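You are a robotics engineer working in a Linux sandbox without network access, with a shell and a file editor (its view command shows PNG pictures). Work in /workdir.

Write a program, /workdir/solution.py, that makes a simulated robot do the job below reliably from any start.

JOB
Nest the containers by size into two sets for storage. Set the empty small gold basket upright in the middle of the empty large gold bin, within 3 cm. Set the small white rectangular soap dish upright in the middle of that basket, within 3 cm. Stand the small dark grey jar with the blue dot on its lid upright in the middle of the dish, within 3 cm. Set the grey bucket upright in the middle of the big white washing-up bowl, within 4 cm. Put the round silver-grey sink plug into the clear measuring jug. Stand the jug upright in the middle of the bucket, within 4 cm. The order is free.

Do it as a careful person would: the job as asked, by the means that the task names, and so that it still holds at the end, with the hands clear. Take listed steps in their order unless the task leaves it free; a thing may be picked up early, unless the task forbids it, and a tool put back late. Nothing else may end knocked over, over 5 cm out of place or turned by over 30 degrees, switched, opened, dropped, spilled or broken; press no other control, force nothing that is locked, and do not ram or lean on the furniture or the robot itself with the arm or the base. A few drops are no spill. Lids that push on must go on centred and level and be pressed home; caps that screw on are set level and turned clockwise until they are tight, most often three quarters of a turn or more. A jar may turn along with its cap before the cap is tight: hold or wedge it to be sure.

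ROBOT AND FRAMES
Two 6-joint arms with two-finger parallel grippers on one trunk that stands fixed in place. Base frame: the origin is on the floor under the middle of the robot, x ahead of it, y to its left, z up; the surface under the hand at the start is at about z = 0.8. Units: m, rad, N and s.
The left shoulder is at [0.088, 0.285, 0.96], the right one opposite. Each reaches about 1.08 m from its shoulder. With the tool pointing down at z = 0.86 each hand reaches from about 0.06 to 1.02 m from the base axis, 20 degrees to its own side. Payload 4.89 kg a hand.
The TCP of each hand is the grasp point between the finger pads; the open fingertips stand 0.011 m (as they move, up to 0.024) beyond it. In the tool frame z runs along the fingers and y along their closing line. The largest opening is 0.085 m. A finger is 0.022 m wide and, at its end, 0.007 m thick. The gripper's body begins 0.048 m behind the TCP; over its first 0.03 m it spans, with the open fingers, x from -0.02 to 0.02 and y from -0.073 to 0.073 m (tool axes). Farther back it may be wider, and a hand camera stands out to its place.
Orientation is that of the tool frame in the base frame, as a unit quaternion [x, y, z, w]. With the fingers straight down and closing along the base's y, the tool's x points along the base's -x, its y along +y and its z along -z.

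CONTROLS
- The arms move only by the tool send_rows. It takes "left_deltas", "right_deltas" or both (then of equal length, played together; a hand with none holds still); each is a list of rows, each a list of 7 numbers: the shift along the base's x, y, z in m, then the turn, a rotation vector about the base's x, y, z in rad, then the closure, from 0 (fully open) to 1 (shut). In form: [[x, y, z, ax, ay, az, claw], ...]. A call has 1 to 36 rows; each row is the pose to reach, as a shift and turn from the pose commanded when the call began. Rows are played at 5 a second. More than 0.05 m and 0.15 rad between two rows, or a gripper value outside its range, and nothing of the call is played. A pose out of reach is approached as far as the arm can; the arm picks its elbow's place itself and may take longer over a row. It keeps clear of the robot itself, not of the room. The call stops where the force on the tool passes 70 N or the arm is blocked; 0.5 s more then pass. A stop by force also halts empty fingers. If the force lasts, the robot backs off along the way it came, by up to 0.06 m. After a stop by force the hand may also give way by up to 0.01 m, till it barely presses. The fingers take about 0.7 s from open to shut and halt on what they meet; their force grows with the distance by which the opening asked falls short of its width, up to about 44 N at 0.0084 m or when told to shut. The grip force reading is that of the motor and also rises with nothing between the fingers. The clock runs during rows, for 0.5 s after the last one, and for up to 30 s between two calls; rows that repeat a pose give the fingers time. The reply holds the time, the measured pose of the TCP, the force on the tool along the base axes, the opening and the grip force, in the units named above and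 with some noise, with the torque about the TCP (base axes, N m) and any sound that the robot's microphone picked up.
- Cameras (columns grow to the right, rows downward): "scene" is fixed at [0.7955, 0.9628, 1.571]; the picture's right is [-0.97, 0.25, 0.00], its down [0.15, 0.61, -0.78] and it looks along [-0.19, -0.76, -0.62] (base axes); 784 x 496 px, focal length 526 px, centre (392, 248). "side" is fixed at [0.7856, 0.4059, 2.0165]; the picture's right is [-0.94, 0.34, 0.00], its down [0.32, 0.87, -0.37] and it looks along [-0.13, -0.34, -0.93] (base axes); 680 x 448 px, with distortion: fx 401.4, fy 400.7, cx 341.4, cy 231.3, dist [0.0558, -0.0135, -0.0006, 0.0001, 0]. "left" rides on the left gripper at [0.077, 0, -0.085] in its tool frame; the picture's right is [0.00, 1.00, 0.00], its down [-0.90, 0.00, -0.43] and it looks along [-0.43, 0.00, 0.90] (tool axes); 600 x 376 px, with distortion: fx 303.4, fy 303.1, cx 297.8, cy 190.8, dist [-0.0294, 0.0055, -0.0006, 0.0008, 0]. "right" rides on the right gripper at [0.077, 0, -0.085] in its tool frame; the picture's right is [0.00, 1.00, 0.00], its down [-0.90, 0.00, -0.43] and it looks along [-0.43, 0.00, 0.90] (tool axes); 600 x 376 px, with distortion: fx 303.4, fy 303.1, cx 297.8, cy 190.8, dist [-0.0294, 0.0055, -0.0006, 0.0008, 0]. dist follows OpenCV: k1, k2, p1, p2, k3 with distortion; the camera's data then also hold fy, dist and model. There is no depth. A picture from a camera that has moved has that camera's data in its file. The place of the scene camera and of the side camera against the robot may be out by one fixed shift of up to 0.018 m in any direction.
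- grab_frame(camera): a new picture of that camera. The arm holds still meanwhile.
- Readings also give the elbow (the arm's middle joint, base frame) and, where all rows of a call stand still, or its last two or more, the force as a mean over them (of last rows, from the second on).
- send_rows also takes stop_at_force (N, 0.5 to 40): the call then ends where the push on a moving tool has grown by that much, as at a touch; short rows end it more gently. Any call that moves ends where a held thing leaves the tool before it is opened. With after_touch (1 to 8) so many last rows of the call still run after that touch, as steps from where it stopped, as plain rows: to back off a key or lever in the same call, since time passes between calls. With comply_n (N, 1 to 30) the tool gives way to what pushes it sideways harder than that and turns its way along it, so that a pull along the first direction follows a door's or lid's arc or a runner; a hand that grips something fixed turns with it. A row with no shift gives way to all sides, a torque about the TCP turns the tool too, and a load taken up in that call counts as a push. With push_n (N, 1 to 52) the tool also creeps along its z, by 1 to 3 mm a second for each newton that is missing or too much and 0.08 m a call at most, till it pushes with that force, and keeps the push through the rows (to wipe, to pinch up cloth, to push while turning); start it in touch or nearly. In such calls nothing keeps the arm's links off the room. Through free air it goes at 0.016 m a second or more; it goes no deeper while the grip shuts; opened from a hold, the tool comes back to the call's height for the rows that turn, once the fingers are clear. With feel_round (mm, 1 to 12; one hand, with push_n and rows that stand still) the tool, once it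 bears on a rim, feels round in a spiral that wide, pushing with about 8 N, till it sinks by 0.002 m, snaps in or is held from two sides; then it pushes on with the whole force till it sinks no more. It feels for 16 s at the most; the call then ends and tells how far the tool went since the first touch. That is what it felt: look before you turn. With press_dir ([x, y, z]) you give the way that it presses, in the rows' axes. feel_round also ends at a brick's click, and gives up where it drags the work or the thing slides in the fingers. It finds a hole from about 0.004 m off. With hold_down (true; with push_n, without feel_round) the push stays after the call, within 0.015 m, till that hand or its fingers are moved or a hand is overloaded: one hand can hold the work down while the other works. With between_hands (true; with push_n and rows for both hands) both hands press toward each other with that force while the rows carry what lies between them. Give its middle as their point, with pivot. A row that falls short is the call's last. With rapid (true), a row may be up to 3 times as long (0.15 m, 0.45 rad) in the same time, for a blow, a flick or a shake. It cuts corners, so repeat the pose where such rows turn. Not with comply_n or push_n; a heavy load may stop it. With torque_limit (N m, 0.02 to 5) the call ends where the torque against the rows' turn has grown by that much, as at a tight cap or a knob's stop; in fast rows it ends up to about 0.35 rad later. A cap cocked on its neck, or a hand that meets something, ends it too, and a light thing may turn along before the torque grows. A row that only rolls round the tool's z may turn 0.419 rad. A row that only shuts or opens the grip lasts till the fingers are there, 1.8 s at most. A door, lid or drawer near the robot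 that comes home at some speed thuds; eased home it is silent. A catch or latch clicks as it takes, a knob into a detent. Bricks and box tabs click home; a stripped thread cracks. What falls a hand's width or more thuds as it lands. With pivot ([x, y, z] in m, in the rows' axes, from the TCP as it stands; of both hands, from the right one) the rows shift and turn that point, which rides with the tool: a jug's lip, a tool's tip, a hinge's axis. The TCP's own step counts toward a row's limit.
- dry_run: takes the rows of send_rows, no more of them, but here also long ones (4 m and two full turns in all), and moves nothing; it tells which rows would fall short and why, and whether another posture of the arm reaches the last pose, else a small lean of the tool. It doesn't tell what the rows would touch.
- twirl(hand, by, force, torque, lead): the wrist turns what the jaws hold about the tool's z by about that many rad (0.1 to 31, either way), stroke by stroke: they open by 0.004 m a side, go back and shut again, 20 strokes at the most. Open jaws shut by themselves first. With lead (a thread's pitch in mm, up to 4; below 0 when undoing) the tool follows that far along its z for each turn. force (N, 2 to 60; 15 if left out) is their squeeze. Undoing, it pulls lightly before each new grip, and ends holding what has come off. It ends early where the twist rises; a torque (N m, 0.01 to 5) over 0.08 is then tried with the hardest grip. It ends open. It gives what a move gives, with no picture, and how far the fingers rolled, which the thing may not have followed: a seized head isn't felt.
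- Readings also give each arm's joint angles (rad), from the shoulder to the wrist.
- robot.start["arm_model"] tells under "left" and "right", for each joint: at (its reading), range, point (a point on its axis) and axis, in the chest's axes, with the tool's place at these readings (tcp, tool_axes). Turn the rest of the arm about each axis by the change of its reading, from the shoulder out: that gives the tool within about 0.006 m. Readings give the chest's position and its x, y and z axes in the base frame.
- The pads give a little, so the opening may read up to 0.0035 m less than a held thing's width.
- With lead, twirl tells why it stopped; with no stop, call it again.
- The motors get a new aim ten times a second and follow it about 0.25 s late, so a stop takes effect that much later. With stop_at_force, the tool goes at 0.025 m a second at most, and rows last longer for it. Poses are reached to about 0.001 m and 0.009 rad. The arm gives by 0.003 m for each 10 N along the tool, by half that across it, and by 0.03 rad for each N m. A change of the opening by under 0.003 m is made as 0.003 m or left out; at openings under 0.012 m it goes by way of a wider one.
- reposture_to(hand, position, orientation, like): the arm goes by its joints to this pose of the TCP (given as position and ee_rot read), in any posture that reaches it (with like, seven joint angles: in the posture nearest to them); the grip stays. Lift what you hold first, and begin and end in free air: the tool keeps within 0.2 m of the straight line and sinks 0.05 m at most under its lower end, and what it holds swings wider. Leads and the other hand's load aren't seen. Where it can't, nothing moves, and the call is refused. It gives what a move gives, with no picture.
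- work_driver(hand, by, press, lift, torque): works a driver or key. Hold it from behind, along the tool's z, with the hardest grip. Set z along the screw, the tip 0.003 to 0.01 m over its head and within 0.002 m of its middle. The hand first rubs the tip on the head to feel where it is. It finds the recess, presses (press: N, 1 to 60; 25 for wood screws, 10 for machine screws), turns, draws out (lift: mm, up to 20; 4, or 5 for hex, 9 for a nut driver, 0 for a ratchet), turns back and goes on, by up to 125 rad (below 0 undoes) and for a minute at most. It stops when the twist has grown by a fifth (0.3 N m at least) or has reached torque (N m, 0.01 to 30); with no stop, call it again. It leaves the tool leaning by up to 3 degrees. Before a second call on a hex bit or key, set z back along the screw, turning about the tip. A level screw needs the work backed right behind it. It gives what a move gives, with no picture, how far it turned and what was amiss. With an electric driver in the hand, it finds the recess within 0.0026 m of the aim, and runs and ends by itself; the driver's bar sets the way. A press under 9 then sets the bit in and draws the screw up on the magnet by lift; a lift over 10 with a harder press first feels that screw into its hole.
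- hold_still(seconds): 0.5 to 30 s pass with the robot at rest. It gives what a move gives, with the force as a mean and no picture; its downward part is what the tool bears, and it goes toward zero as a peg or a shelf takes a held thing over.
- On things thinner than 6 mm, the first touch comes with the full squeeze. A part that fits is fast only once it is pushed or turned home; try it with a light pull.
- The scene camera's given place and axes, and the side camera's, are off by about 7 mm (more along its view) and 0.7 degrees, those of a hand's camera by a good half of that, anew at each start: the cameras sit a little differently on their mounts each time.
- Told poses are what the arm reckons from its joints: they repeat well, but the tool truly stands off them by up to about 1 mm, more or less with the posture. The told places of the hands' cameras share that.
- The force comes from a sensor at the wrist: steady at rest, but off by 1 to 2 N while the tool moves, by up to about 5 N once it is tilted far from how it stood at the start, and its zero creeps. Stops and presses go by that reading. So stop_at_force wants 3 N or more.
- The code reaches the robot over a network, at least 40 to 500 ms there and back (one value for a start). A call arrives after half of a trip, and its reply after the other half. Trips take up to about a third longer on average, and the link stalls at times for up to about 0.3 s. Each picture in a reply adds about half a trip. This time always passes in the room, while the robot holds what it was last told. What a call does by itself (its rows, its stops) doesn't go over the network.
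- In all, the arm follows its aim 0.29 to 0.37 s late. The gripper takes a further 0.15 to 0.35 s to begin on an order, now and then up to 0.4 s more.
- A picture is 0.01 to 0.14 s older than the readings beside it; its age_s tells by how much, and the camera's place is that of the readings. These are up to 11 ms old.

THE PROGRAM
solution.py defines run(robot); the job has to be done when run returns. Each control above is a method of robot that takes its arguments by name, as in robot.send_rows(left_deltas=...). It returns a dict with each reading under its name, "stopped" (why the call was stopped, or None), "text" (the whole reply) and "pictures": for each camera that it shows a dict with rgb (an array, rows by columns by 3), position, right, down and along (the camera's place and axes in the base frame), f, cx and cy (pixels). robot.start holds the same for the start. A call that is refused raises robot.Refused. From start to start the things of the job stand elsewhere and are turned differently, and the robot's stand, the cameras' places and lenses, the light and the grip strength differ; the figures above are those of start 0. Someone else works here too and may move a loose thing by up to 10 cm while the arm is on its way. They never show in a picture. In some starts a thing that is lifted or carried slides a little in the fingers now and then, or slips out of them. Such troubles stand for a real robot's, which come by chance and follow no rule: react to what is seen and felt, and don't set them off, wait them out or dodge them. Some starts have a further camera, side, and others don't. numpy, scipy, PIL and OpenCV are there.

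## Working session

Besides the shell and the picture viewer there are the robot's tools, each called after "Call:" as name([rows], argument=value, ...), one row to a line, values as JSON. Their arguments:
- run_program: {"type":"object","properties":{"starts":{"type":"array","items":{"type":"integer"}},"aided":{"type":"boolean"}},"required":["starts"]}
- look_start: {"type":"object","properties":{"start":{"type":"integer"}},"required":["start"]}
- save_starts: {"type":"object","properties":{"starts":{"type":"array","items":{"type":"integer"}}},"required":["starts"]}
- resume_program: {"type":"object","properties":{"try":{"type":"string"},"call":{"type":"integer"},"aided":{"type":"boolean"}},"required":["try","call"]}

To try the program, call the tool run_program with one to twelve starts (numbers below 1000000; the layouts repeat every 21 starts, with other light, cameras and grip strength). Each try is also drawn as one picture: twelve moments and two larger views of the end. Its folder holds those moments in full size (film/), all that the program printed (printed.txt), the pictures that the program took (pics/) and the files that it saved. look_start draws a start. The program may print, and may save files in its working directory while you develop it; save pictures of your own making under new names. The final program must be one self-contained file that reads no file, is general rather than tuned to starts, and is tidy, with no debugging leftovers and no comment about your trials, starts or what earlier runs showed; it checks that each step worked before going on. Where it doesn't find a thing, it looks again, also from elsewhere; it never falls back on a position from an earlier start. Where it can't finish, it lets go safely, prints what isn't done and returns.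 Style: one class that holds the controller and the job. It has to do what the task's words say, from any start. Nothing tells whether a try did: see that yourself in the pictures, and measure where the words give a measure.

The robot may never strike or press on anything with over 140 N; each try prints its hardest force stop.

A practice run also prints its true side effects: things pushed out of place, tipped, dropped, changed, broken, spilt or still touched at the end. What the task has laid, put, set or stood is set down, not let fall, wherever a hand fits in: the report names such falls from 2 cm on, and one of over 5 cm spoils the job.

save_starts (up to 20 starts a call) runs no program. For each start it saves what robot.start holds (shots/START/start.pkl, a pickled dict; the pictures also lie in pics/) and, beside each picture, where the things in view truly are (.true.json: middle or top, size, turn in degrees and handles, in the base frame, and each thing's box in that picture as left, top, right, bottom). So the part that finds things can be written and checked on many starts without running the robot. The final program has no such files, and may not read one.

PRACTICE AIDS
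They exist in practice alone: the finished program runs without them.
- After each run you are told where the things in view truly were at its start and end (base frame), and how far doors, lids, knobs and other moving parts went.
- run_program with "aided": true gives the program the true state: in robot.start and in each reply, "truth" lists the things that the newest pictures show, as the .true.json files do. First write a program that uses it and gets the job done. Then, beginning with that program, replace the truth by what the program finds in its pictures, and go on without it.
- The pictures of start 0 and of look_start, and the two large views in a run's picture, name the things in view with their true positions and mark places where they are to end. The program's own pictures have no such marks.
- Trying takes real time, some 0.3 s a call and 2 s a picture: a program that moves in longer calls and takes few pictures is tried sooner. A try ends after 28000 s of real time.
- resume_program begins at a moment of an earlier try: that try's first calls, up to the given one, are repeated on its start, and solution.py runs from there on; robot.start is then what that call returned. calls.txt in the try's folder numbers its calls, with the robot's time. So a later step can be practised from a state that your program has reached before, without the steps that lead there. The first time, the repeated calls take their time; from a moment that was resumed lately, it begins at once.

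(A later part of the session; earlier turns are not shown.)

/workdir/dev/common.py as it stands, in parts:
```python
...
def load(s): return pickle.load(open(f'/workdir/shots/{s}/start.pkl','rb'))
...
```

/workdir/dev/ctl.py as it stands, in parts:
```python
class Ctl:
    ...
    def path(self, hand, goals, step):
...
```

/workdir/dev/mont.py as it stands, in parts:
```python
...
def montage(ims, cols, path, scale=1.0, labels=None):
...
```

Call:
run_program(starts=[1,4], aided=true)

```text
start 1: the program ran to its end; ended at 144 s after 72 calls; force stops 0; side effects: none; picture: runs/010_start1/film.png
truly, at the start (base frame, m): tape basket middle [0.405, 0.341, 0.859], turned -90.0 degrees; party goods bin top [1.0, 0.129, 0.803], turned -91.0 degrees; soap dish middle [0.45, 0.042, 0.81], turned -90.0 degrees; tape basket top [0.405, 0.341, 0.803], turned -90.0 degrees; cleaning putty jar middle [0.5, 0.18, 0.835], turned -90.0 degrees; soap dish top [0.45, 0.042, 0.805], turned -90.0 degrees; bucket middle [0.92, -0.18, 0.932], turned -90.0 degrees; basin top [0.509, -0.254, 0.804], turned -179.0 degrees; plug middle [0.716, -0.575, 0.813], turned -97.0 degrees; measuring jug middle [0.609, 0.045, 0.872], turned 10.0 degrees; bucket top [0.92, -0.18, 0.804], turned -90.0 degrees; washing up bowl middle [0.509, -0.254, 0.875], turned -179.0 degrees; bucket handle middle [0.787, -0.18, 1.038], turned to 93.0 degrees (shut 93.0, open -93.0); cleaning putty jar lid middle [0.5, 0.18, 0.869], turned -90.0 degrees; cleaning rag middle [0.634, 0.221, 0.805], its own corners [[0.57, 0.288, 0.801], [0.569, 0.284, 0.803], [0.566, 0.283, 0.805], [0.575, 0.289, 0.808]], 27% lying open; round dusting brush middle [0.758, 0.16, 0.825], turned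 -90.0 degrees
truly, at the end (base frame, m): tape basket middle [0.405, 0.341, 0.859], turned -90.0 degrees; party goods bin top [1.0, 0.129, 0.803], turned -91.0 degrees; soap dish middle [0.45, 0.042, 0.81], turned -90.0 degrees; tape basket top [0.405, 0.341, 0.803], turned -90.0 degrees; cleaning putty jar middle [0.5, 0.18, 0.835], turned -90.0 degrees; soap dish top [0.45, 0.042, 0.805], turned -90.0 degrees; bucket middle [0.92, -0.18, 0.932], turned -90.0 degrees; basin top [0.509, -0.254, 0.804], turned -179.0 degrees; plug middle [0.716, -0.575, 0.813], turned -97.0 degrees; measuring jug middle [0.609, 0.045, 0.872], turned 10.0 degrees; bucket top [0.92, -0.18, 0.804], turned -90.0 degrees; empty sheet box middle [0.42, -0.52, 0.865], turned -110.0 degrees; small sanitizer bottle pump middle [0.635, 0.814, 0.959], slid to -0.0 (shut 0.0, open 0.013)
truly, parts that move: bucket handle turns from 93 (shut) to -93 (open) degrees: 93 at the start, 93 to 93 on the way, 93 at the end; staple remover handle turns from 0 (shut) to 16 (open) degrees: -0 at the start, -0 to -0 on the way, -0 at the end; small sanitizer bottle pump slides from 0 (shut) to 13 (open) mm: -0 at the start, -0 to -0 on the way, -0 at the end

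start 4: the program ran to its end; ended at 137 s after 73 calls; force stops 0; side effects: none; picture: runs/010_start4/film.png
truly, at the start (base frame, m): tape basket middle [0.505, 0.48, 0.859], turned -90.0 degrees; party goods bin top [1.05, 0.18, 0.803], turned -91.0 degrees; soap dish middle [0.437, 0.146, 0.81], turned -90.0 degrees; tape basket top [0.505, 0.48, 0.803], turned -90.0 degrees; cleaning putty jar middle [0.55, 0.23, 0.835], turned -90.0 degrees; soap dish top [0.437, 0.146, 0.805], turned -90.0 degrees; bucket middle [0.97, -0.13, 0.932], turned -90.0 degrees; basin top [0.517, -0.187, 0.804], turned 86.0 degrees; plug middle [0.572, -0.443, 0.813], turned 20.0 degrees; measuring jug middle [0.639, 0.101, 0.872], turned 5.0 degrees; bucket top [0.97, -0.13, 0.804], turned -90.0 degrees; cleaning putty jar lid middle [0.55, 0.23, 0.869], turned -90.0 degrees; cleaning rag middle [0.684, 0.271, 0.805], its own corners [[0.62, 0.338, 0.801], [0.619, 0.335, 0.803], [0.616, 0.333, 0.805], [0.625, 0.339, 0.808]], 27% lying open; washing up bowl middle [0.517, -0.187, 0.875], turned 86.0 degrees; round dusting brush middle [0.808, 0.21, 0.825], turned -90.0 degrees; cleaning rag middle [0.67, 0.526, 0.836], its own corners [[0.7, 0.599, 0.806], [0.696, 0.596, 0.805], [0.692, 0.596, 0.804], [0.682, 0.599, 0.804]], 11% lying open
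truly, at the end (base frame, m): tape basket middle [0.505, 0.48, 0.859], turned -90.0 degrees; party goods bin top [1.05, 0.18, 0.803], turned -91.0 degrees; soap dish middle [0.437, 0.146, 0.81], turned -90.0 degrees; tape basket top [0.505, 0.48, 0.803], turned -90.0 degrees; cleaning putty jar middle [0.55, 0.23, 0.835], turned -90.0 degrees; soap dish top [0.437, 0.146, 0.805], turned -90.0 degrees; bucket middle [0.97, -0.13, 0.932], turned -90.0 degrees; basin top [0.517, -0.187, 0.804], turned 86.0 degrees; plug middle [0.572, -0.443, 0.813], turned 20.0 degrees; measuring jug middle [0.639, 0.101, 0.872], turned 5.0 degrees; bucket top [0.97, -0.13, 0.804], turned -90.0 degrees; empty sheet box middle [0.47, -0.47, 0.865], turned -110.0 degrees
truly, parts that move: bucket handle turns from 93 (shut) to -93 (open) degrees: 93 at the start, 93 to 93 on the way, 93 at the end; staple remover handle turns from 0 (shut) to 16 (open) degrees: -0 at the start, -0 to -0 on the way, -0 at the end
```

```bash
cd /workdir/dev; cat ../runs/010_start*/printed.txt; cat > data.py <<'E'
import pickle, glob, json, os, cv2, numpy as np
NAMES={'tape basket':'basket','party goods bin':'bin','soap dish':'dish','cleaning putty jar':'jar','bucket':'bucket','washing up bowl':'bowl','plug':'plug','measuring jug':'jug','empty sheet box':'box'}
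def conv(truth):
    out={}
    for t in truth or []:
        k=NAMES.get(t['name'])
        if not k or ('centre' not in t and k!='bin'): continue
        c=np.array(t.get('centre') or t['top']); yaw=np.radians(t['yaw']+{'basket':90,'bin':90,'bucket':-90}.get(k,0))
        if k=='jug': c[:2]-=0.0145*np.array([np.cos(yaw),np.sin(yaw)])
        out[k]=np.array([c[0],c[1],yaw])
    return out
def loadrun(d):
    d='/workdir/runs/'+d
    meta=pickle.load(open(d+'/meta.pkl','rb'))
    files=sorted((f for f in glob.glob(d+'/pics/*.png') if not os.path.basename(f).startswith('000')),key=lambda f:int(os.path.basename(f).split('_')[0]))
    assert len(files)==len(meta),(len(files),len(meta))
    for m,f in zip(meta,files):
        m['rgb']=np.ascontiguousarray(cv2.imread(f)[...,::-1]); m['T']=conv(m['truth']); m['file']=f
    return meta
E
python -c "
from data import *; from mont import *
M=loadrun('010_start4'); montage([m['rgb'] for m in M],5,'../view/m1.png',0.62,[m['tag'][:8] for m in M])"
```

```text
(no output)
```

View /workdir/view/m1.png

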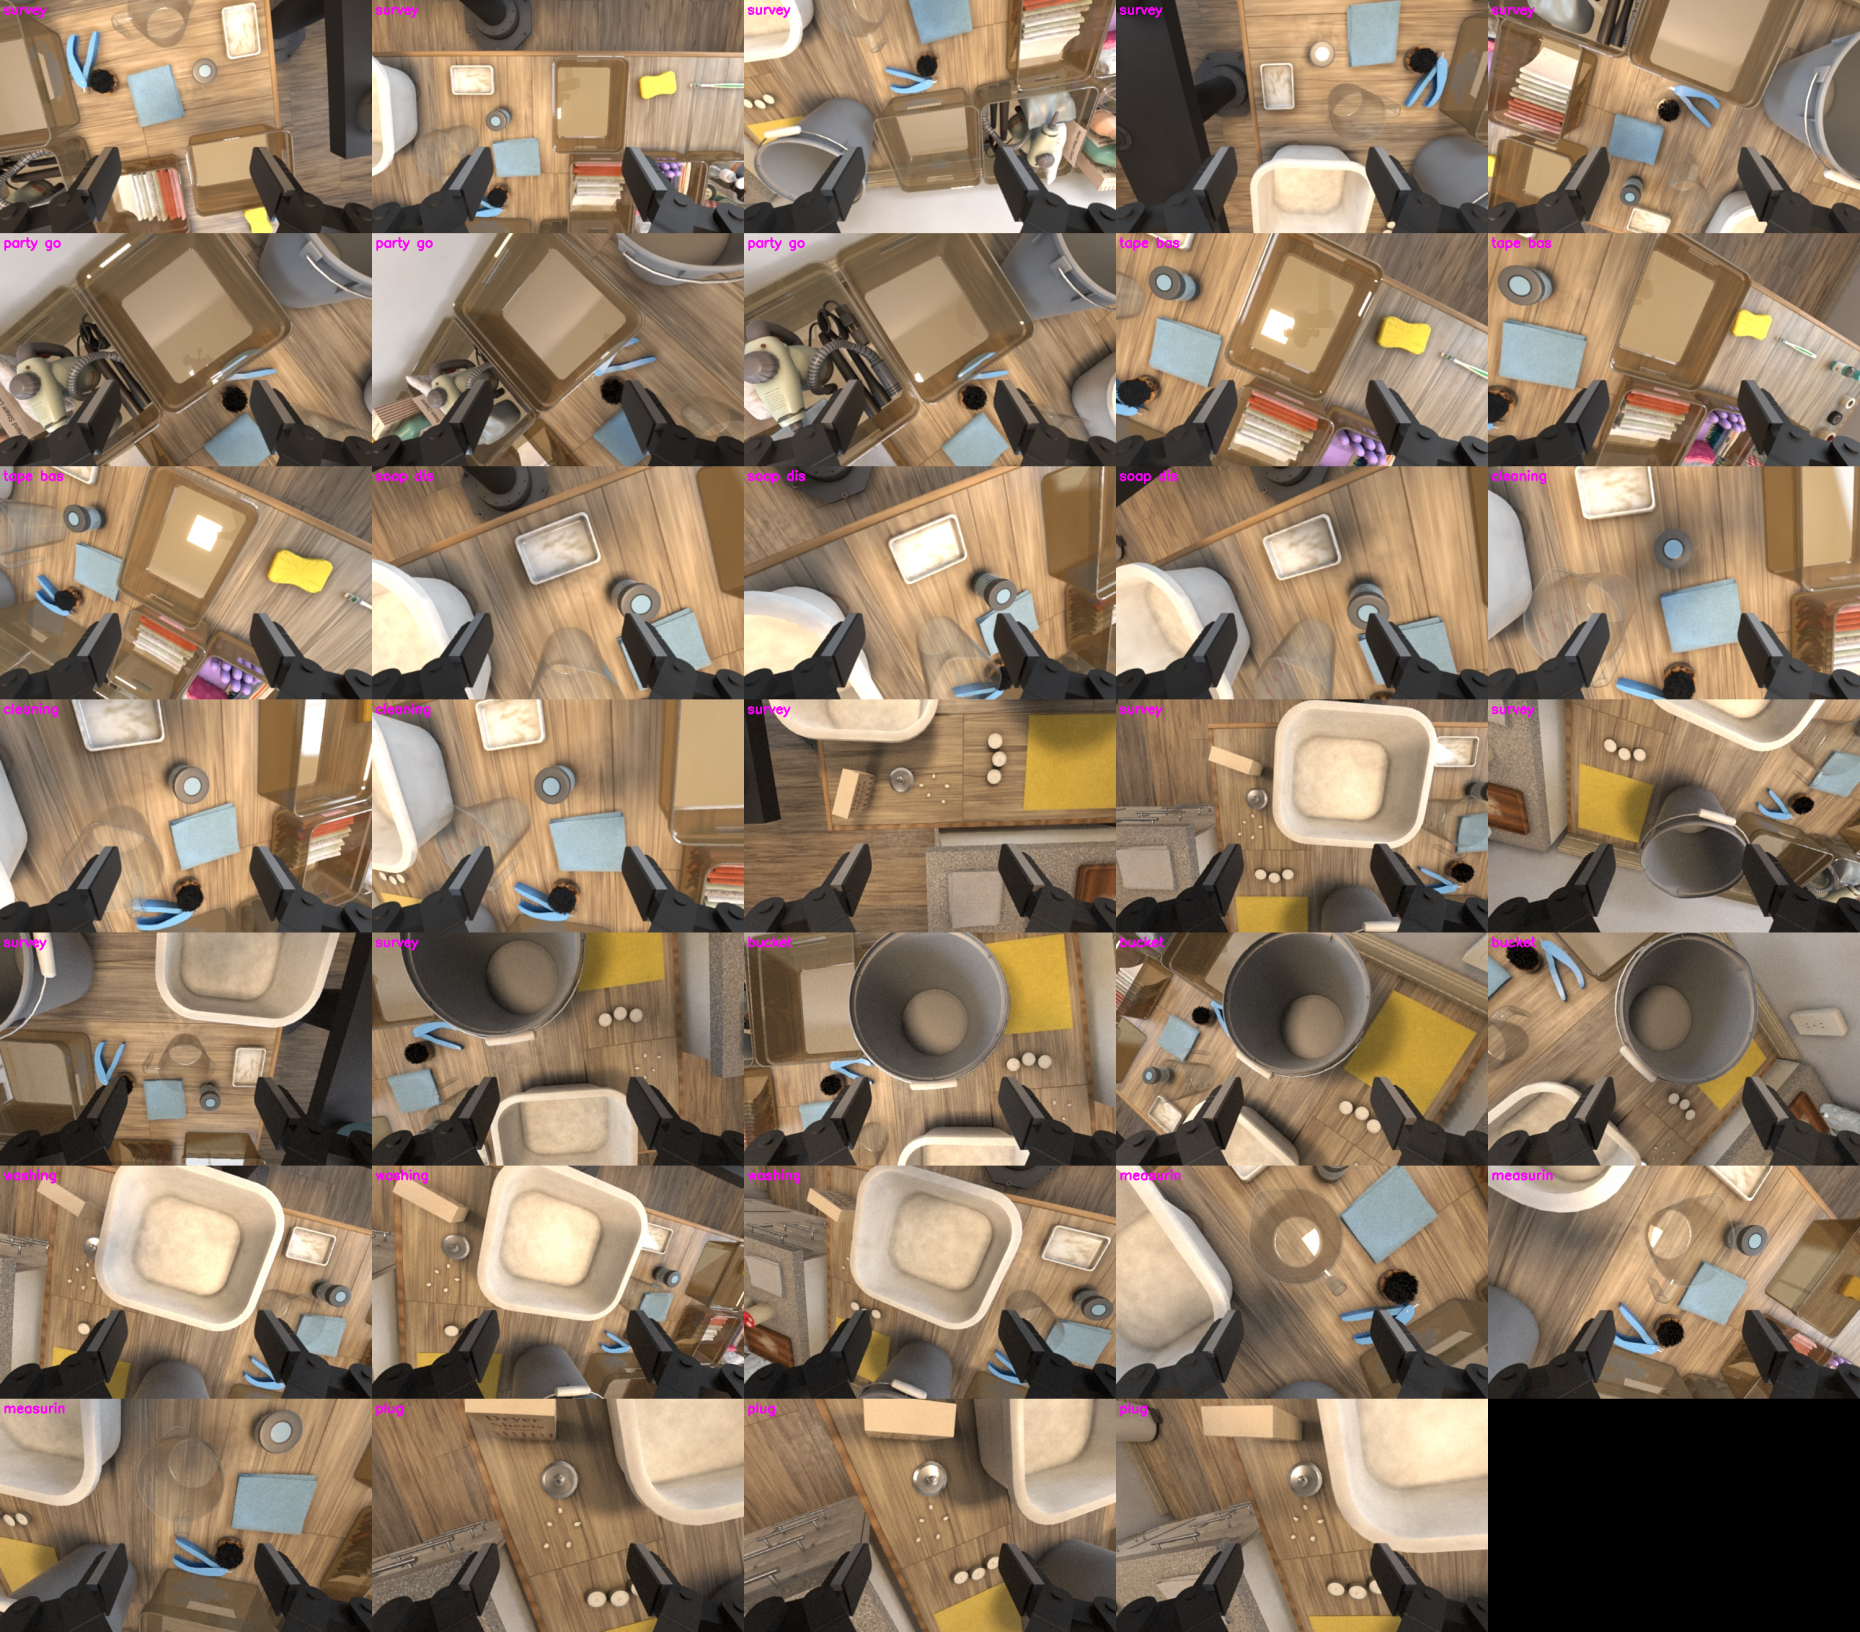

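Call:
run_program(starts=[42,44,45,47,48,49,50,51,52,53,54,55], aided=true)

```text
start 42: the program ran to its end; ended at 121 s after 72 calls; force stops 0; side effects: none; picture: runs/011_start42/film.png
truly, at the start (base frame, m): tape basket middle [0.467, 0.532, 0.859], turned -90.0 degrees; party goods bin top [1.05, 0.229, 0.803], turned -91.0 degrees; soap dish middle [0.381, 0.178, 0.81], turned -90.0 degrees; tape basket top [0.467, 0.532, 0.803], turned -90.0 degrees; cleaning putty jar middle [0.55, 0.28, 0.835], turned -90.0 degrees; soap dish top [0.381, 0.178, 0.805], turned -90.0 degrees; bucket middle [0.97, -0.08, 0.932], turned -90.0 degrees; basin top [0.565, -0.184, 0.804], turned 179.0 degrees; plug middle [0.786, -0.487, 0.813], turned 134.0 degrees; measuring jug middle [0.685, 0.15, 0.872], turned 0.0 degrees; bucket top [0.97, -0.08, 0.804], turned -90.0 degrees; cleaning putty jar lid middle [0.55, 0.28, 0.869], turned -90.0 degrees; washing up bowl middle [0.565, -0.184, 0.875], turned 179.0 degrees; cleaning rag middle [0.684, 0.321, 0.805], its own corners [[0.62, 0.388, 0.801], [0.619, 0.384, 0.803], [0.616, 0.383, 0.805], [0.625, 0.389, 0.808]], 27% lying open; bucket handle middle [0.837, -0.08, 1.038], turned to 93.0 degrees (shut 93.0, open -93.0)
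truly, at the end (base frame, m): tape basket middle [0.467, 0.532, 0.859], turned -90.0 degrees; party goods bin top [1.05, 0.229, 0.803], turned -91.0 degrees; soap dish middle [0.381, 0.178, 0.81], turned -90.0 degrees; tape basket top [0.467, 0.532, 0.803], turned -90.0 degrees; cleaning putty jar middle [0.55, 0.28, 0.835], turned -90.0 degrees; soap dish top [0.381, 0.178, 0.805], turned -90.0 degrees; bucket middle [0.97, -0.08, 0.932], turned -90.0 degrees; basin top [0.565, -0.184, 0.804], turned 179.0 degrees; plug middle [0.786, -0.487, 0.813], turned 134.0 degrees; measuring jug middle [0.685, 0.15, 0.872], turned 0.0 degrees; bucket top [0.97, -0.08, 0.804], turned -90.0 degrees; empty sheet box middle [0.47, -0.42, 0.865], turned -110.0 degrees
truly, parts that move: bucket handle turns from 93 (shut) to -93 (open) degrees: 93 at the start, 93 to 93 on the way, 93 at the end; staple remover handle turns from 0 (shut) to 16 (open) degrees: -0 at the start, -0 to -0 on the way, -0 at the end

start 44: the program ran to its end; ended at 128 s after 72 calls; force stops 0; side effects: none; picture: runs/011_start44/film.png
truly, at the start (base frame, m): tape basket middle [0.484, 0.436, 0.859], turned -90.0 degrees; party goods bin top [1.05, 0.18, 0.803], turned -91.0 degrees; soap dish middle [0.392, 0.209, 0.81], turned -90.0 degrees; tape basket top [0.484, 0.436, 0.803], turned -90.0 degrees; cleaning putty jar middle [0.55, 0.23, 0.835], turned -90.0 degrees; soap dish top [0.392, 0.209, 0.805], turned -90.0 degrees; bucket middle [0.941, -0.125, 0.932], turned -3.0 degrees; basin top [0.558, -0.165, 0.804], turned 172.0 degrees; plug middle [0.747, -0.491, 0.813], turned 4.0 degrees; measuring jug middle [0.685, 0.1, 0.872], turned 0.0 degrees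; bucket top [0.941, -0.125, 0.804], turned -3.0 degrees; washing up bowl middle [0.558, -0.165, 0.875], turned 172.0 degrees; cleaning putty jar lid middle [0.55, 0.23, 0.869], turned -90.0 degrees; cleaning rag middle [0.684, 0.271, 0.805], its own corners [[0.62, 0.338, 0.801], [0.619, 0.335, 0.803], [0.616, 0.333, 0.805], [0.625, 0.339, 0.808]], 27% lying open; bucket handle middle [0.934, -0.258, 1.038], turned to 93.0 degrees (shut 93.0, open -93.0); empty sheet box middle [0.47, -0.47, 0.865], turned -110.0 degrees
truly, at the end (base frame, m): tape basket middle [0.484, 0.436, 0.859], turned -90.0 degrees; party goods bin top [1.05, 0.18, 0.803], turned -91.0 degrees; soap dish middle [0.392, 0.209, 0.81], turned -90.0 degrees; tape basket top [0.484, 0.436, 0.803], turned -90.0 degrees; cleaning putty jar middle [0.55, 0.23, 0.835], turned -90.0 degrees; soap dish top [0.392, 0.209, 0.805], turned -90.0 degrees; bucket middle [0.941, -0.125, 0.932], turned -3.0 degrees; basin top [0.558, -0.165, 0.804], turned 172.0 degrees; plug middle [0.747, -0.491, 0.813], turned 4.0 degrees; measuring jug middle [0.685, 0.1, 0.872], turned 0.0 degrees; bucket top [0.941, -0.125, 0.804], turned -3.0 degrees; empty sheet box middle [0.47, -0.47, 0.865], turned -110.0 degrees
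truly, parts that move: bucket handle turns from 93 (shut) to -93 (open) degrees: 93 at the start, 93 to 93 on the way, 93 at the end; staple remover handle turns from 0 (shut) to 16 (open) degrees: -0 at the start, -0 to -0 on the way, -0 at the end

start 45: the program ran to its end; ended at 126 s after 72 calls; force stops 0; side effects: none; picture: runs/011_start45/film.png
truly, at the start (base frame, m): tape basket middle [0.503, 0.438, 0.859], turned -90.0 degrees; party goods bin top [1.05, 0.13, 0.803], turned -91.0 degrees; soap dish middle [0.478, 0.06, 0.81], turned -90.0 degrees; tape basket top [0.503, 0.438, 0.803], turned -90.0 degrees; cleaning putty jar middle [0.55, 0.18, 0.835], turned -90.0 degrees; soap dish top [0.478, 0.06, 0.805], turned -90.0 degrees; bucket middle [0.97, -0.18, 0.932], turned -90.0 degrees; basin top [0.549, -0.274, 0.804], turned -175.0 degrees; plug middle [0.752, -0.572, 0.813], turned -34.0 degrees; measuring jug middle [0.654, -0.007, 0.872], turned -176.0 degrees; bucket top [0.97, -0.18, 0.804], turned -90.0 degrees; washing up bowl middle [0.549, -0.274, 0.875], turned -175.0 degrees; bucket handle middle [0.837, -0.18, 1.038], turned to 93.0 degrees (shut 93.0, open -93.0); cleaning putty jar lid middle [0.55, 0.18, 0.869], turned -90.0 degrees
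truly, at the end (base frame, m): tape basket middle [0.503, 0.438, 0.859], turned -90.0 degrees; party goods bin top [1.05, 0.13, 0.803], turned -91.0 degrees; soap dish middle [0.478, 0.06, 0.81], turned -90.0 degrees; tape basket top [0.503, 0.438, 0.803], turned -90.0 degrees; cleaning putty jar middle [0.55, 0.18, 0.835], turned -90.0 degrees; soap dish top [0.478, 0.06, 0.805], turned -90.0 degrees; bucket middle [0.97, -0.18, 0.932], turned -90.0 degrees; basin top [0.549, -0.274, 0.804], turned -175.0 degrees; plug middle [0.752, -0.572, 0.813], turned -34.0 degrees; measuring jug middle [0.654, -0.007, 0.872], turned -176.0 degrees; bucket top [0.97, -0.18, 0.804], turned -90.0 degrees; empty sheet box middle [0.47, -0.52, 0.865], turned -110.0 degrees
truly, parts that move: bucket handle turns from 93 (shut) to -93 (open) degrees: 93 at the start, 93 to 93 on the way, 93 at the end; staple remover handle turns from 0 (shut) to 16 (open) degrees: -0 at the start, -0 to -0 on the way, -0 at the end

start 47: the program ran to its end; ended at 126 s after 72 calls; force stops 0; side effects: none; picture: runs/011_start47/film.png
truly, at the start (base frame, m): tape basket middle [0.439, 0.374, 0.859], turned -90.0 degrees; party goods bin top [1.0, 0.129, 0.803], turned -91.0 degrees; soap dish middle [0.357, 0.051, 0.81], turned -90.0 degrees; tape basket top [0.439, 0.374, 0.803], turned -90.0 degrees; cleaning putty jar middle [0.5, 0.18, 0.835], turned -90.0 degrees; soap dish top [0.357, 0.051, 0.805], turned -90.0 degrees; bucket middle [0.92, -0.18, 0.932], turned -90.0 degrees; basin top [0.467, -0.244, 0.804], turned 176.0 degrees; plug middle [0.503, -0.482, 0.813], turned -84.0 degrees; measuring jug middle [0.635, 0.05, 0.872], turned 0.0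 degrees; bucket top [0.92, -0.18, 0.804], turned -90.0 degrees; cleaning putty jar lid middle [0.5, 0.18, 0.869], turned -90.0 degrees; bucket handle middle [0.787, -0.18, 1.038], turned to 93.0 degrees (shut 93.0, open -93.0); washing up bowl middle [0.467, -0.244, 0.875], turned 176.0 degrees; cleaning rag middle [0.634, 0.221, 0.805], its own corners [[0.57, 0.288, 0.801], [0.569, 0.284, 0.803], [0.566, 0.283, 0.805], [0.575, 0.289, 0.808]], 27% lying open; cleaning rag middle [0.62, 0.476, 0.836], its own corners [[0.65, 0.549, 0.806], [0.646, 0.546, 0.805], [0.642, 0.546, 0.804], [0.632, 0.549, 0.804]], 11% lying open
truly, at the end (base frame, m): tape basket middle [0.439, 0.374, 0.859], turned -90.0 degrees; party goods bin top [1.0, 0.129, 0.803], turned -91.0 degrees; soap dish middle [0.357, 0.051, 0.81], turned -90.0 degrees; tape basket top [0.439, 0.374, 0.803], turned -90.0 degrees; cleaning putty jar middle [0.5, 0.18, 0.835], turned -90.0 degrees; soap dish top [0.357, 0.051, 0.805], turned -90.0 degrees; bucket middle [0.92, -0.18, 0.932], turned -90.0 degrees; basin top [0.467, -0.244, 0.804], turned 176.0 degrees; plug middle [0.503, -0.482, 0.813], turned -84.0 degrees; measuring jug middle [0.635, 0.05, 0.872], turned 0.0 degrees; bucket top [0.92, -0.18, 0.804], turned -90.0 degrees; empty sheet box middle [0.42, -0.52, 0.865], turned -110.0 degrees; small sanitizer bottle pump middle [0.635, 0.814, 0.959], slid to -0.0 (shut 0.0, open 0.013)
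truly, parts that move: bucket handle turns from 93 (shut) to -93 (open) degrees: 93 at the start, 93 to 93 on the way, 93 at the end; staple remover handle turns from 0 (shut) to 16 (open) degrees: -0 at the start, -0 to -0 on the way, -0 at the end; small sanitizer bottle pump slides from 0 (shut) to 13 (open) mm: -0 at the start, -0 to -0 on the way, -0 at the end

start 48: the program ran to its end; ended at 128 s after 72 calls; force stops 0; side effects: none; picture: runs/011_start48/film.png
truly, at the start (base frame, m): tape basket middle [0.467, 0.343, 0.859], turned -90.0 degrees; party goods bin top [1.05, 0.129, 0.803], turned -91.0 degrees; soap dish middle [0.428, 0.051, 0.81], turned -90.0 degrees; tape basket top [0.467, 0.343, 0.803], turned -90.0 degrees; cleaning putty jar middle [0.55, 0.18, 0.835], turned -90.0 degrees; soap dish top [0.428, 0.051, 0.805], turned -90.0 degrees; bucket middle [0.931, -0.177, 0.932], turned -177.0 degrees; basin top [0.577, -0.205, 0.804], turned -178.0 degrees; plug middle [0.791, -0.574, 0.813], turned 14.0 degrees; measuring jug middle [0.685, 0.05, 0.872], turned 0.0 degrees; bucket top [0.931, -0.177, 0.804], turned -177.0 degrees; cleaning putty jar lid middle [0.55, 0.18, 0.869], turned -90.0 degrees; washing up bowl middle [0.577, -0.205, 0.875], turned -178.0 degrees; cleaning rag middle [0.684, 0.221, 0.805], its own corners [[0.62, 0.288, 0.801], [0.619, 0.284, 0.803], [0.616, 0.283, 0.805], [0.625, 0.289, 0.808]], 27% lying open; cleaning rag middle [0.67, 0.476, 0.836], its own corners [[0.7, 0.549, 0.806], [0.696, 0.546, 0.805], [0.692, 0.546, 0.804], [0.682, 0.549, 0.804]], 11% lying open
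truly, at the end (base frame, m): tape basket middle [0.467, 0.343, 0.859], turned -90.0 degrees; party goods bin top [1.05, 0.129, 0.803], turned -91.0 degrees; soap dish middle [0.428, 0.051, 0.81], turned -90.0 degrees; tape basket top [0.467, 0.343, 0.803], turned -90.0 degrees; cleaning putty jar middle [0.55, 0.18, 0.835], turned -90.0 degrees; soap dish top [0.428, 0.051, 0.805], turned -90.0 degrees; bucket middle [0.931, -0.177, 0.932], turned -177.0 degrees; basin top [0.577, -0.205, 0.804], turned -178.0 degrees; plug middle [0.791, -0.574, 0.813], turned 14.0 degrees; measuring jug middle [0.685, 0.05, 0.872], turned 0.0 degrees; bucket top [0.931, -0.177, 0.804], turned -177.0 degrees; empty sheet box middle [0.47, -0.52, 0.865], turned -110.0 degrees
truly, parts that move: bucket handle turns from 93 (shut) to -93 (open) degrees: 93 at the start, 93 to 93 on the way, 93 at the end; staple remover handle turns from 0 (shut) to 16 (open) degrees: -0 at the start, -0 to -0 on the way, -0 at the end

start 49: the program ran to its end; ended at 135 s after 72 calls; force stops 0; side effects: none; picture: runs/011_start49/film.png
truly, at the start (base frame, m): tape basket middle [0.449, 0.422, 0.859], turned -90.0 degrees; party goods bin top [1.0, 0.129, 0.803], turned -91.0 degrees; soap dish middle [0.371, 0.068, 0.81], turned -90.0 degrees; tape basket top [0.449, 0.422, 0.803], turned -90.0 degrees; cleaning putty jar middle [0.5, 0.18, 0.835], turned -90.0 degrees; soap dish top [0.371, 0.068, 0.805], turned -90.0 degrees; bucket middle [0.92, -0.18, 0.932], turned -90.0 degrees; basin top [0.478, -0.215, 0.804], turned 179.0 degrees; plug middle [0.774, -0.599, 0.813], turned -22.0 degrees; measuring jug middle [0.581, 0.052, 0.872], turned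 176.0 degrees; bucket top [0.92, -0.18, 0.804], turned -90.0 degrees; cleaning putty jar lid middle [0.5, 0.18, 0.869], turned -90.0 degrees; washing up bowl middle [0.478, -0.215, 0.875], turned 179.0 degrees; bucket handle middle [0.787, -0.18, 1.038], turned to 93.0 degrees (shut 93.0, open -93.0)
truly, at the end (base frame, m): tape basket middle [0.449, 0.422, 0.859], turned -90.0 degrees; party goods bin top [1.0, 0.129, 0.803], turned -91.0 degrees; soap dish middle [0.371, 0.068, 0.81], turned -90.0 degrees; tape basket top [0.449, 0.422, 0.803], turned -90.0 degrees; cleaning putty jar middle [0.5, 0.18, 0.835], turned -90.0 degrees; soap dish top [0.371, 0.068, 0.805], turned -90.0 degrees; bucket middle [0.92, -0.18, 0.932], turned -90.0 degrees; basin top [0.478, -0.215, 0.804], turned 179.0 degrees; plug middle [0.774, -0.599, 0.813], turned -22.0 degrees; measuring jug middle [0.581, 0.052, 0.872], turned 176.0 degrees; bucket top [0.92, -0.18, 0.804], turned -90.0 degrees; empty sheet box middle [0.42, -0.52, 0.865], turned -110.0 degrees; small sanitizer bottle pump middle [0.635, 0.814, 0.959], slid to -0.0 (shut 0.0, open 0.013)
truly, parts that move: bucket handle turns from 93 (shut) to -93 (open) degrees: 93 at the start, 93 to 93 on the way, 93 at the end; staple remover handle turns from 0 (shut) to 16 (open) degrees: -0 at the start, -0 to -0 on the way, -0 at the end; small sanitizer bottle pump slides from 0 (shut) to 13 (open) mm: -0 at the start, -0 to -0 on the way, -0 at the end

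start 50: the program ran to its end; ended at 151 s after 73 calls; force stops 0; side effects: none; picture: runs/011_start50/film.png
truly, at the start (base frame, m): tape basket middle [0.394, 0.42, 0.859], turned -90.0 degrees; party goods bin top [1.0, 0.23, 0.803], turned -91.0 degrees; soap dish middle [0.412, 0.217, 0.81], turned -90.0 degrees; tape basket top [0.394, 0.42, 0.803], turned -90.0 degrees; cleaning putty jar middle [0.5, 0.28, 0.835], turned -90.0 degrees; soap dish top [0.412, 0.217, 0.805], turned -90.0 degrees; bucket middle [0.92, -0.08, 0.932], turned -90.0 degrees; basin top [0.539, -0.143, 0.804], turned 97.0 degrees; plug middle [0.583, -0.484, 0.813], turned 102.0 degrees; measuring jug middle [0.635, 0.15, 0.872], turned 0.0 degrees; bucket top [0.92, -0.08, 0.804], turned -90.0 degrees; cleaning putty jar lid middle [0.5, 0.28, 0.869], turned -90.0 degrees; washing up bowl middle [0.539, -0.143, 0.875], turned 97.0 degrees; bucket handle middle [0.787, -0.08, 1.038], turned to 93.0 degrees (shut 93.0, open -93.0); cleaning rag middle [0.634, 0.321, 0.805], its own corners [[0.57, 0.388, 0.801], [0.569, 0.385, 0.803], [0.566, 0.383, 0.805], [0.575, 0.389, 0.808]], 27% lying open; empty sheet box middle [0.42, -0.42, 0.865], turned -110.0 degrees
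truly, at the end (base frame, m): tape basket middle [0.394, 0.42, 0.859], turned -90.0 degrees; party goods bin top [1.0, 0.23, 0.803], turned -91.0 degrees; soap dish middle [0.412, 0.217, 0.81], turned -90.0 degrees; tape basket top [0.394, 0.42, 0.803], turned -90.0 degrees; cleaning putty jar middle [0.5, 0.28, 0.835], turned -90.0 degrees; soap dish top [0.412, 0.217, 0.805], turned -90.0 degrees; bucket middle [0.92, -0.08, 0.932], turned -90.0 degrees; basin top [0.539, -0.143, 0.804], turned 97.0 degrees; plug middle [0.583, -0.484, 0.813], turned 102.0 degrees; measuring jug middle [0.635, 0.15, 0.872], turned 0.0 degrees; bucket top [0.92, -0.08, 0.804], turned -90.0 degrees; empty sheet box middle [0.42, -0.42, 0.865], turned -110.0 degrees
truly, parts that move: bucket handle turns from 93 (shut) to -93 (open) degrees: 93 at the start, 93 to 93 on the way, 93 at the end; staple remover handle turns from 0 (shut) to 16 (open) degrees: -0 at the start, -0 to -0 on the way, -0 at the end

start 51: the program ran to its end; ended at 108 s after 71 calls; force stops 0; side effects: none; picture: runs/011_start51/film.png
truly, at the start (base frame, m): tape basket middle [0.423, 0.475, 0.859], turned -90.0 degrees; party goods bin top [1.0, 0.179, 0.803], turned -91.0 degrees; soap dish middle [0.4, 0.067, 0.81], turned -90.0 degrees; tape basket top [0.423, 0.475, 0.803], turned -90.0 degrees; cleaning putty jar middle [0.5, 0.23, 0.835], turned -90.0 degrees; soap dish top [0.4, 0.067, 0.805], turned -90.0 degrees; bucket middle [0.92, -0.13, 0.932], turned -90.0 degrees; basin top [0.449, -0.211, 0.804], turned -170.0 degrees; plug middle [0.528, -0.526, 0.813], turned -102.0 degrees; measuring jug middle [0.561, 0.054, 0.872], turned 1.0 degrees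; bucket top [0.92, -0.13, 0.804], turned -90.0 degrees; bucket handle middle [0.787, -0.13, 1.038], turned to 93.0 degrees (shut 93.0, open -93.0); washing up bowl middle [0.449, -0.211, 0.875], turned -170.0 degrees; cleaning putty jar lid middle [0.5, 0.23, 0.869], turned -90.0 degrees; empty sheet box middle [0.42, -0.47, 0.865], turned -110.0 degrees
truly, at the end (base frame, m): tape basket middle [0.423, 0.475, 0.859], turned -90.0 degrees; party goods bin top [1.0, 0.179, 0.803], turned -91.0 degrees; soap dish middle [0.4, 0.067, 0.81], turned -90.0 degrees; tape basket top [0.423, 0.475, 0.803], turned -90.0 degrees; cleaning putty jar middle [0.5, 0.23, 0.835], turned -90.0 degrees; soap dish top [0.4, 0.067, 0.805], turned -90.0 degrees; bucket middle [0.92, -0.13, 0.932], turned -90.0 degrees; basin top [0.449, -0.211, 0.804], turned -170.0 degrees; plug middle [0.528, -0.526, 0.813], turned -102.0 degrees; measuring jug middle [0.561, 0.054, 0.872], turned 1.0 degrees; bucket top [0.92, -0.13, 0.804], turned -90.0 degrees; empty sheet box middle [0.42, -0.47, 0.865], turned -110.0 degrees
truly, parts that move: bucket handle turns from 93 (shut) to -93 (open) degrees: 93 at the start, 93 to 93 on the way, 93 at the end; staple remover handle turns from 0 (shut) to 16 (open) degrees: -0 at the start, -0 to -0 on the way, -0 at the end

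start 52: the program ran to its end; ended at 113 s after 71 calls; force stops 0; side effects: none; picture: runs/011_start52/film.png
truly, at the start (base frame, m): tape basket middle [0.343, 0.428, 0.859], turned -90.0 degrees; party goods bin top [0.95, 0.129, 0.803], turned -91.0 degrees; soap dish middle [0.314, 0.049, 0.81], turned -90.0 degrees; tape basket top [0.343, 0.428, 0.803], turned -90.0 degrees; cleaning putty jar middle [0.45, 0.18, 0.835], turned -90.0 degrees; soap dish top [0.314, 0.049, 0.805], turned -90.0 degrees; bucket middle [0.87, -0.18, 0.932], turned -90.0 degrees; basin top [0.423, -0.213, 0.804], turned 91.0 degrees; plug middle [0.72, -0.579, 0.813], turned -75.0 degrees; measuring jug middle [0.585, 0.05, 0.872], turned 0.0 degrees; bucket top [0.87, -0.18, 0.804], turned -90.0 degrees; bucket handle middle [0.737, -0.18, 1.038], turned to 93.0 degrees (shut 93.0, open -93.0); washing up bowl middle [0.423, -0.213, 0.875], turned 91.0 degrees; cleaning putty jar lid middle [0.45, 0.18, 0.869], turned -90.0 degrees
truly, at the end (base frame, m): tape basket middle [0.372, 0.46, 0.859], turned -97.0 degrees; party goods bin top [0.95, 0.129, 0.803], turned -91.0 degrees; soap dish middle [0.314, 0.049, 0.81], turned -90.0 degrees; tape basket top [0.372, 0.46, 0.803], turned -97.0 degrees; cleaning putty jar middle [0.45, 0.18, 0.835], turned -90.0 degrees; soap dish top [0.314, 0.049, 0.805], turned -90.0 degrees; bucket middle [0.87, -0.18, 0.932], turned -90.0 degrees; basin top [0.423, -0.213, 0.804], turned 91.0 degrees; plug middle [0.72, -0.579, 0.813], turned -75.0 degrees; measuring jug middle [0.585, 0.05, 0.872], turned 0.0 degrees; bucket top [0.87, -0.18, 0.804], turned -90.0 degrees; empty sheet box middle [0.37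, -0.52, 0.865], turned -110.0 degrees; small sanitizer bottle pump middle [0.585, 0.814, 0.959], slid to -0.0 (shut 0.0, open 0.013); cleaning rag middle [0.57, 0.476, 0.836], its own corners [[0.6, 0.549, 0.806], [0.596, 0.546, 0.805], [0.592, 0.546, 0.804], [0.582, 0.549, 0.804]], 11% lying open
truly, parts that move: bucket handle turns from 93 (shut) to -93 (open) degrees: 93 at the start, 93 to 93 on the way, 93 at the end; staple remover handle turns from 0 (shut) to 16 (open) degrees: -0 at the start, -0 to -0 on the way, -0 at the end; small sanitizer bottle pump slides from 0 (shut) to 13 (open) mm: -0 at the start, -0 to -0 on the way, -0 at the end

start 53: the program ran to its end; ended at 127 s after 72 calls; force stops 0; side effects: none; picture: runs/011_start53/film.png
truly, at the start (base frame, m): tape basket middle [0.511, 0.521, 0.859], turned -90.0 degrees; party goods bin top [1.05, 0.179, 0.803], turned -91.0 degrees; soap dish middle [0.508, 0.101, 0.81], turned -90.0 degrees; tape basket top [0.511, 0.521, 0.803], turned -90.0 degrees; cleaning putty jar middle [0.55, 0.23, 0.835], turned -90.0 degrees; soap dish top [0.508, 0.101, 0.805], turned -90.0 degrees; bucket middle [0.936, -0.136, 0.932], turned 3.0 degrees; basin top [0.57, -0.18, 0.804], turned -90.0 degrees; plug middle [0.821, -0.549, 0.813], turned 111.0 degrees; measuring jug middle [0.685, 0.1, 0.872], turned 0.0 degrees; bucket top [0.936, -0.136, 0.804], turned 3.0 degrees; cleaning putty jar lid middle [0.55, 0.23, 0.869], turned -90.0 degrees; washing up bowl middle [0.57, -0.18, 0.875], turned -90.0 degrees; cleaning rag middle [0.67, 0.526, 0.836], its own corners [[0.7, 0.599, 0.806], [0.696, 0.596, 0.805], [0.692, 0.596, 0.804], [0.682, 0.599, 0.804]],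 11% lying open; cleaning rag middle [0.683, 0.523, 0.836], its own corners [[0.714, 0.591, 0.805], [0.711, 0.589, 0.804], [0.707, 0.589, 0.804], [0.701, 0.592, 0.807]], 13% lying open; cleaning rag middle [0.695, 0.529, 0.835], its own corners [[0.729, 0.594, 0.805], [0.726, 0.591, 0.804], [0.722, 0.591, 0.804], [0.716, 0.594, 0.806]], 15% lying open
truly, at the end (base frame, m): tape basket middle [0.511, 0.521, 0.859], turned -90.0 degrees; party goods bin top [1.05, 0.179, 0.803], turned -91.0 degrees; soap dish middle [0.508, 0.101, 0.81], turned -90.0 degrees; tape basket top [0.511, 0.521, 0.803], turned -90.0 degrees; cleaning putty jar middle [0.55, 0.23, 0.835], turned -90.0 degrees; soap dish top [0.508, 0.101, 0.805], turned -90.0 degrees; bucket middle [0.936, -0.136, 0.932], turned 3.0 degrees; basin top [0.57, -0.18, 0.804], turned -90.0 degrees; plug middle [0.821, -0.549, 0.813], turned 111.0 degrees; measuring jug middle [0.685, 0.1, 0.872], turned 0.0 degrees; bucket top [0.936, -0.136, 0.804], turned 3.0 degrees; empty sheet box middle [0.47, -0.47, 0.865], turned -110.0 degrees
truly, parts that move: staple remover handle turns from 0 (shut) to 16 (open) degrees: -0 at the start, -0 to -0 on the way, -0 at the end; bucket handle turns from 93 (shut) to -93 (open) degrees: 93 at the start, 93 to 93 on the way, 93 at the end

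start 54: the program ran to its end; ended at 129 s after 72 calls; force stops 0; side effects: none; picture: runs/011_start54/film.png
truly, at the start (base frame, m): tape basket middle [0.447, 0.443, 0.859], turned -90.0 degrees; party goods bin top [1.0, 0.129, 0.803], turned -91.0 degrees; soap dish middle [0.363, 0.151, 0.81], turned -90.0 degrees; tape basket top [0.447, 0.443, 0.803], turned -90.0 degrees; cleaning putty jar middle [0.5, 0.18, 0.835], turned -90.0 degrees; soap dish top [0.363, 0.151, 0.805], turned -90.0 degrees; bucket middle [0.92, -0.18, 0.932], turned -90.0 degrees; basin top [0.555, -0.241, 0.804], turned -92.0 degrees; plug middle [0.738, -0.586, 0.813], turned -157.0 degrees; measuring jug middle [0.543, 0.054, 0.872], turned 164.0 degrees; bucket top [0.92, -0.18, 0.804], turned -90.0 degrees; bucket handle middle [0.787, -0.18, 1.038], turned to 93.0 degrees (shut 93.0, open -93.0); washing up bowl middle [0.555, -0.241, 0.875], turned -92.0 degrees; cleaning putty jar lid middle [0.5, 0.18, 0.869], turned -90.0 degrees
truly, at the end (base frame, m): tape basket middle [0.447, 0.443, 0.859], turned -90.0 degrees; party goods bin top [1.0, 0.129, 0.803], turned -91.0 degrees; soap dish middle [0.363, 0.151, 0.81], turned -90.0 degrees; tape basket top [0.447, 0.443, 0.803], turned -90.0 degrees; cleaning putty jar middle [0.5, 0.18, 0.835], turned -90.0 degrees; soap dish top [0.363, 0.151, 0.805], turned -90.0 degrees; bucket middle [0.92, -0.18, 0.932], turned -90.0 degrees; basin top [0.555, -0.241, 0.804], turned -92.0 degrees; plug middle [0.738, -0.586, 0.813], turned -157.0 degrees; measuring jug middle [0.543, 0.054, 0.872], turned 164.0 degrees; bucket top [0.92, -0.18, 0.804], turned -90.0 degrees; empty sheet box middle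 [0.42, -0.52, 0.865], turned -110.0 degrees; small sanitizer bottle pump middle [0.635, 0.814, 0.959], slid to -0.0 (shut 0.0, open 0.013)
truly, parts that move: bucket handle turns from 93 (shut) to -93 (open) degrees: 93 at the start, 93 to 93 on the way, 93 at the end; staple remover handle turns from 0 (shut) to 16 (open) degrees: -0 at the start, -0 to -0 on the way, -0 at the end; small sanitizer bottle pump slides from 0 (shut) to 13 (open) mm: -0 at the start, -0 to -0 on the way, -0 at the end

start 55: the program ran to its end; ended at 121 s after 72 calls; force stops 0; side effects: none; picture: runs/011_start55/film.png
truly, at the start (base frame, m): tape basket middle [0.488, 0.394, 0.859], turned -90.0 degrees; party goods bin top [1.05, 0.13, 0.803], turned -91.0 degrees; soap dish middle [0.412, 0.155, 0.81], turned -90.0 degrees; tape basket top [0.488, 0.394, 0.803], turned -90.0 degrees; cleaning putty jar middle [0.55, 0.18, 0.835], turned -90.0 degrees; soap dish top [0.412, 0.155, 0.805], turned -90.0 degrees; bucket middle [0.929, -0.183, 0.932], turned -1.0 degrees; basin top [0.522, -0.197, 0.804], turned 0.0 degrees; plug middle [0.782, -0.572, 0.813], turned -149.0 degrees; measuring jug middle [0.685, 0.05, 0.872], turned 0.0 degrees; bucket top [0.929, -0.183, 0.804], turned -1.0 degrees; washing up bowl middle [0.522, -0.197, 0.875], turned 0.0 degrees; cleaning putty jar lid middle [0.55, 0.18, 0.869], turned -90.0 degrees
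truly, at the end (base frame, m): tape basket middle [0.488, 0.394, 0.859], turned -90.0 degrees; party goods bin top [1.05, 0.13, 0.803], turned -91.0 degrees; soap dish middle [0.412, 0.155, 0.81], turned -90.0 degrees; tape basket top [0.488, 0.394, 0.803], turned -90.0 degrees; cleaning putty jar middle [0.55, 0.18, 0.835], turned -90.0 degrees; soap dish top [0.412, 0.155, 0.805], turned -90.0 degrees; bucket middle [0.929, -0.183, 0.932], turned -1.0 degrees; basin top [0.522, -0.197, 0.804], turned 0.0 degrees; plug middle [0.782, -0.572, 0.813], turned -149.0 degrees; measuring jug middle [0.685, 0.05, 0.872], turned 0.0 degrees; bucket top [0.929, -0.183, 0.804], turned -1.0 degrees; empty sheet box middle [0.47, -0.52, 0.865], turned -110.0 degrees
truly, parts that move: staple remover handle turns from 0 (shut) to 16 (open) degrees: -0 at the start, -0 to -0 on the way, -0 at the end; bucket handle turns from 93 (shut) to -93 (open) degrees: 93 at the start, 93 to 93 on the way, 93 at the end
```

```bash
cd /workdir/dev; cat ../runs/011_start*/printed.txt; python -c "
from data import *
M=loadrun('011_start52')
for i,m in enumerate(M[:17]): print(i,m['tag'],np.round(m['pose'][:3],2),np.round(m['T'].get('basket',0),3))
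"; head -24 ../runs/011_start52/calls.txt
```

```text
0 survey [0.61 0.3  1.22] [0.343 0.428 0.   ]
1 survey [0.5  0.4  1.28] [0.343 0.428 0.   ]
2 survey [0.72 0.24 1.29] [0.343 0.428 0.   ]
3 survey [0.5  0.18 1.23] [0.343 0.428 0.   ]
4 survey [0.83 0.2  1.24] [0.343 0.428 0.   ]
5 party goods bin [0.87 0.13 1.19] [0.343 0.428 0.   ]
6 party goods bin [0.83 0.05 1.19] [0.343 0.428 0.   ]
7 party goods bin [0.86 0.21 1.2 ] [0.343 0.428 0.   ]
8 tape basket [0.39 0.45 1.12] [0.343 0.428 0.   ]
9 tape basket [0.38 0.36 1.13] [0.343 0.428 0.   ]
10 tape basket [0.31 0.5  1.13] [ 0.372  0.46  -0.122]
11 soap dish [0.35 0.02 1.03] [ 0.372  0.46  -0.122]
12 soap dish [ 0.28 -0.01  1.04] [ 0.372  0.46  -0.122]
13 soap dish [0.36 0.09 1.04] [ 0.372  0.46  -0.122]
14 cleaning putty jar [0.5  0.17 1.05] [ 0.372  0.46  -0.122]
15 cleaning putty jar [0.44 0.12 1.06] [ 0.372  0.46  -0.122]
16 cleaning putty jar [0.48 0.24 1.06] [ 0.372  0.46  -0.122]
1 3.1 s send_rows
2 6.6 s send_rows
3 6.7 s grab_frame
4 10.3 s send_rows
5 10.4 s grab_frame
6 13.0 s send_rows
7 13.1 s grab_frame
8 16.6 s send_rows
9 16.7 s grab_frame
10 20.0 s send_rows
11 20.1 s grab_frame
12 22.1 s send_rows
13 22.2 s grab_frame
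14 24.0 s send_rows
15 24.1 s grab_frame
16 26.5 s send_rows
17 26.6 s grab_frame
18 33.6 s send_rows
19 33.7 s grab_frame
20 35.5 s send_rows
21 35.5 s grab_frame
22 37.7 s send_rows
23 37.8 s grab_frame
24 42.2 s send_rows
```

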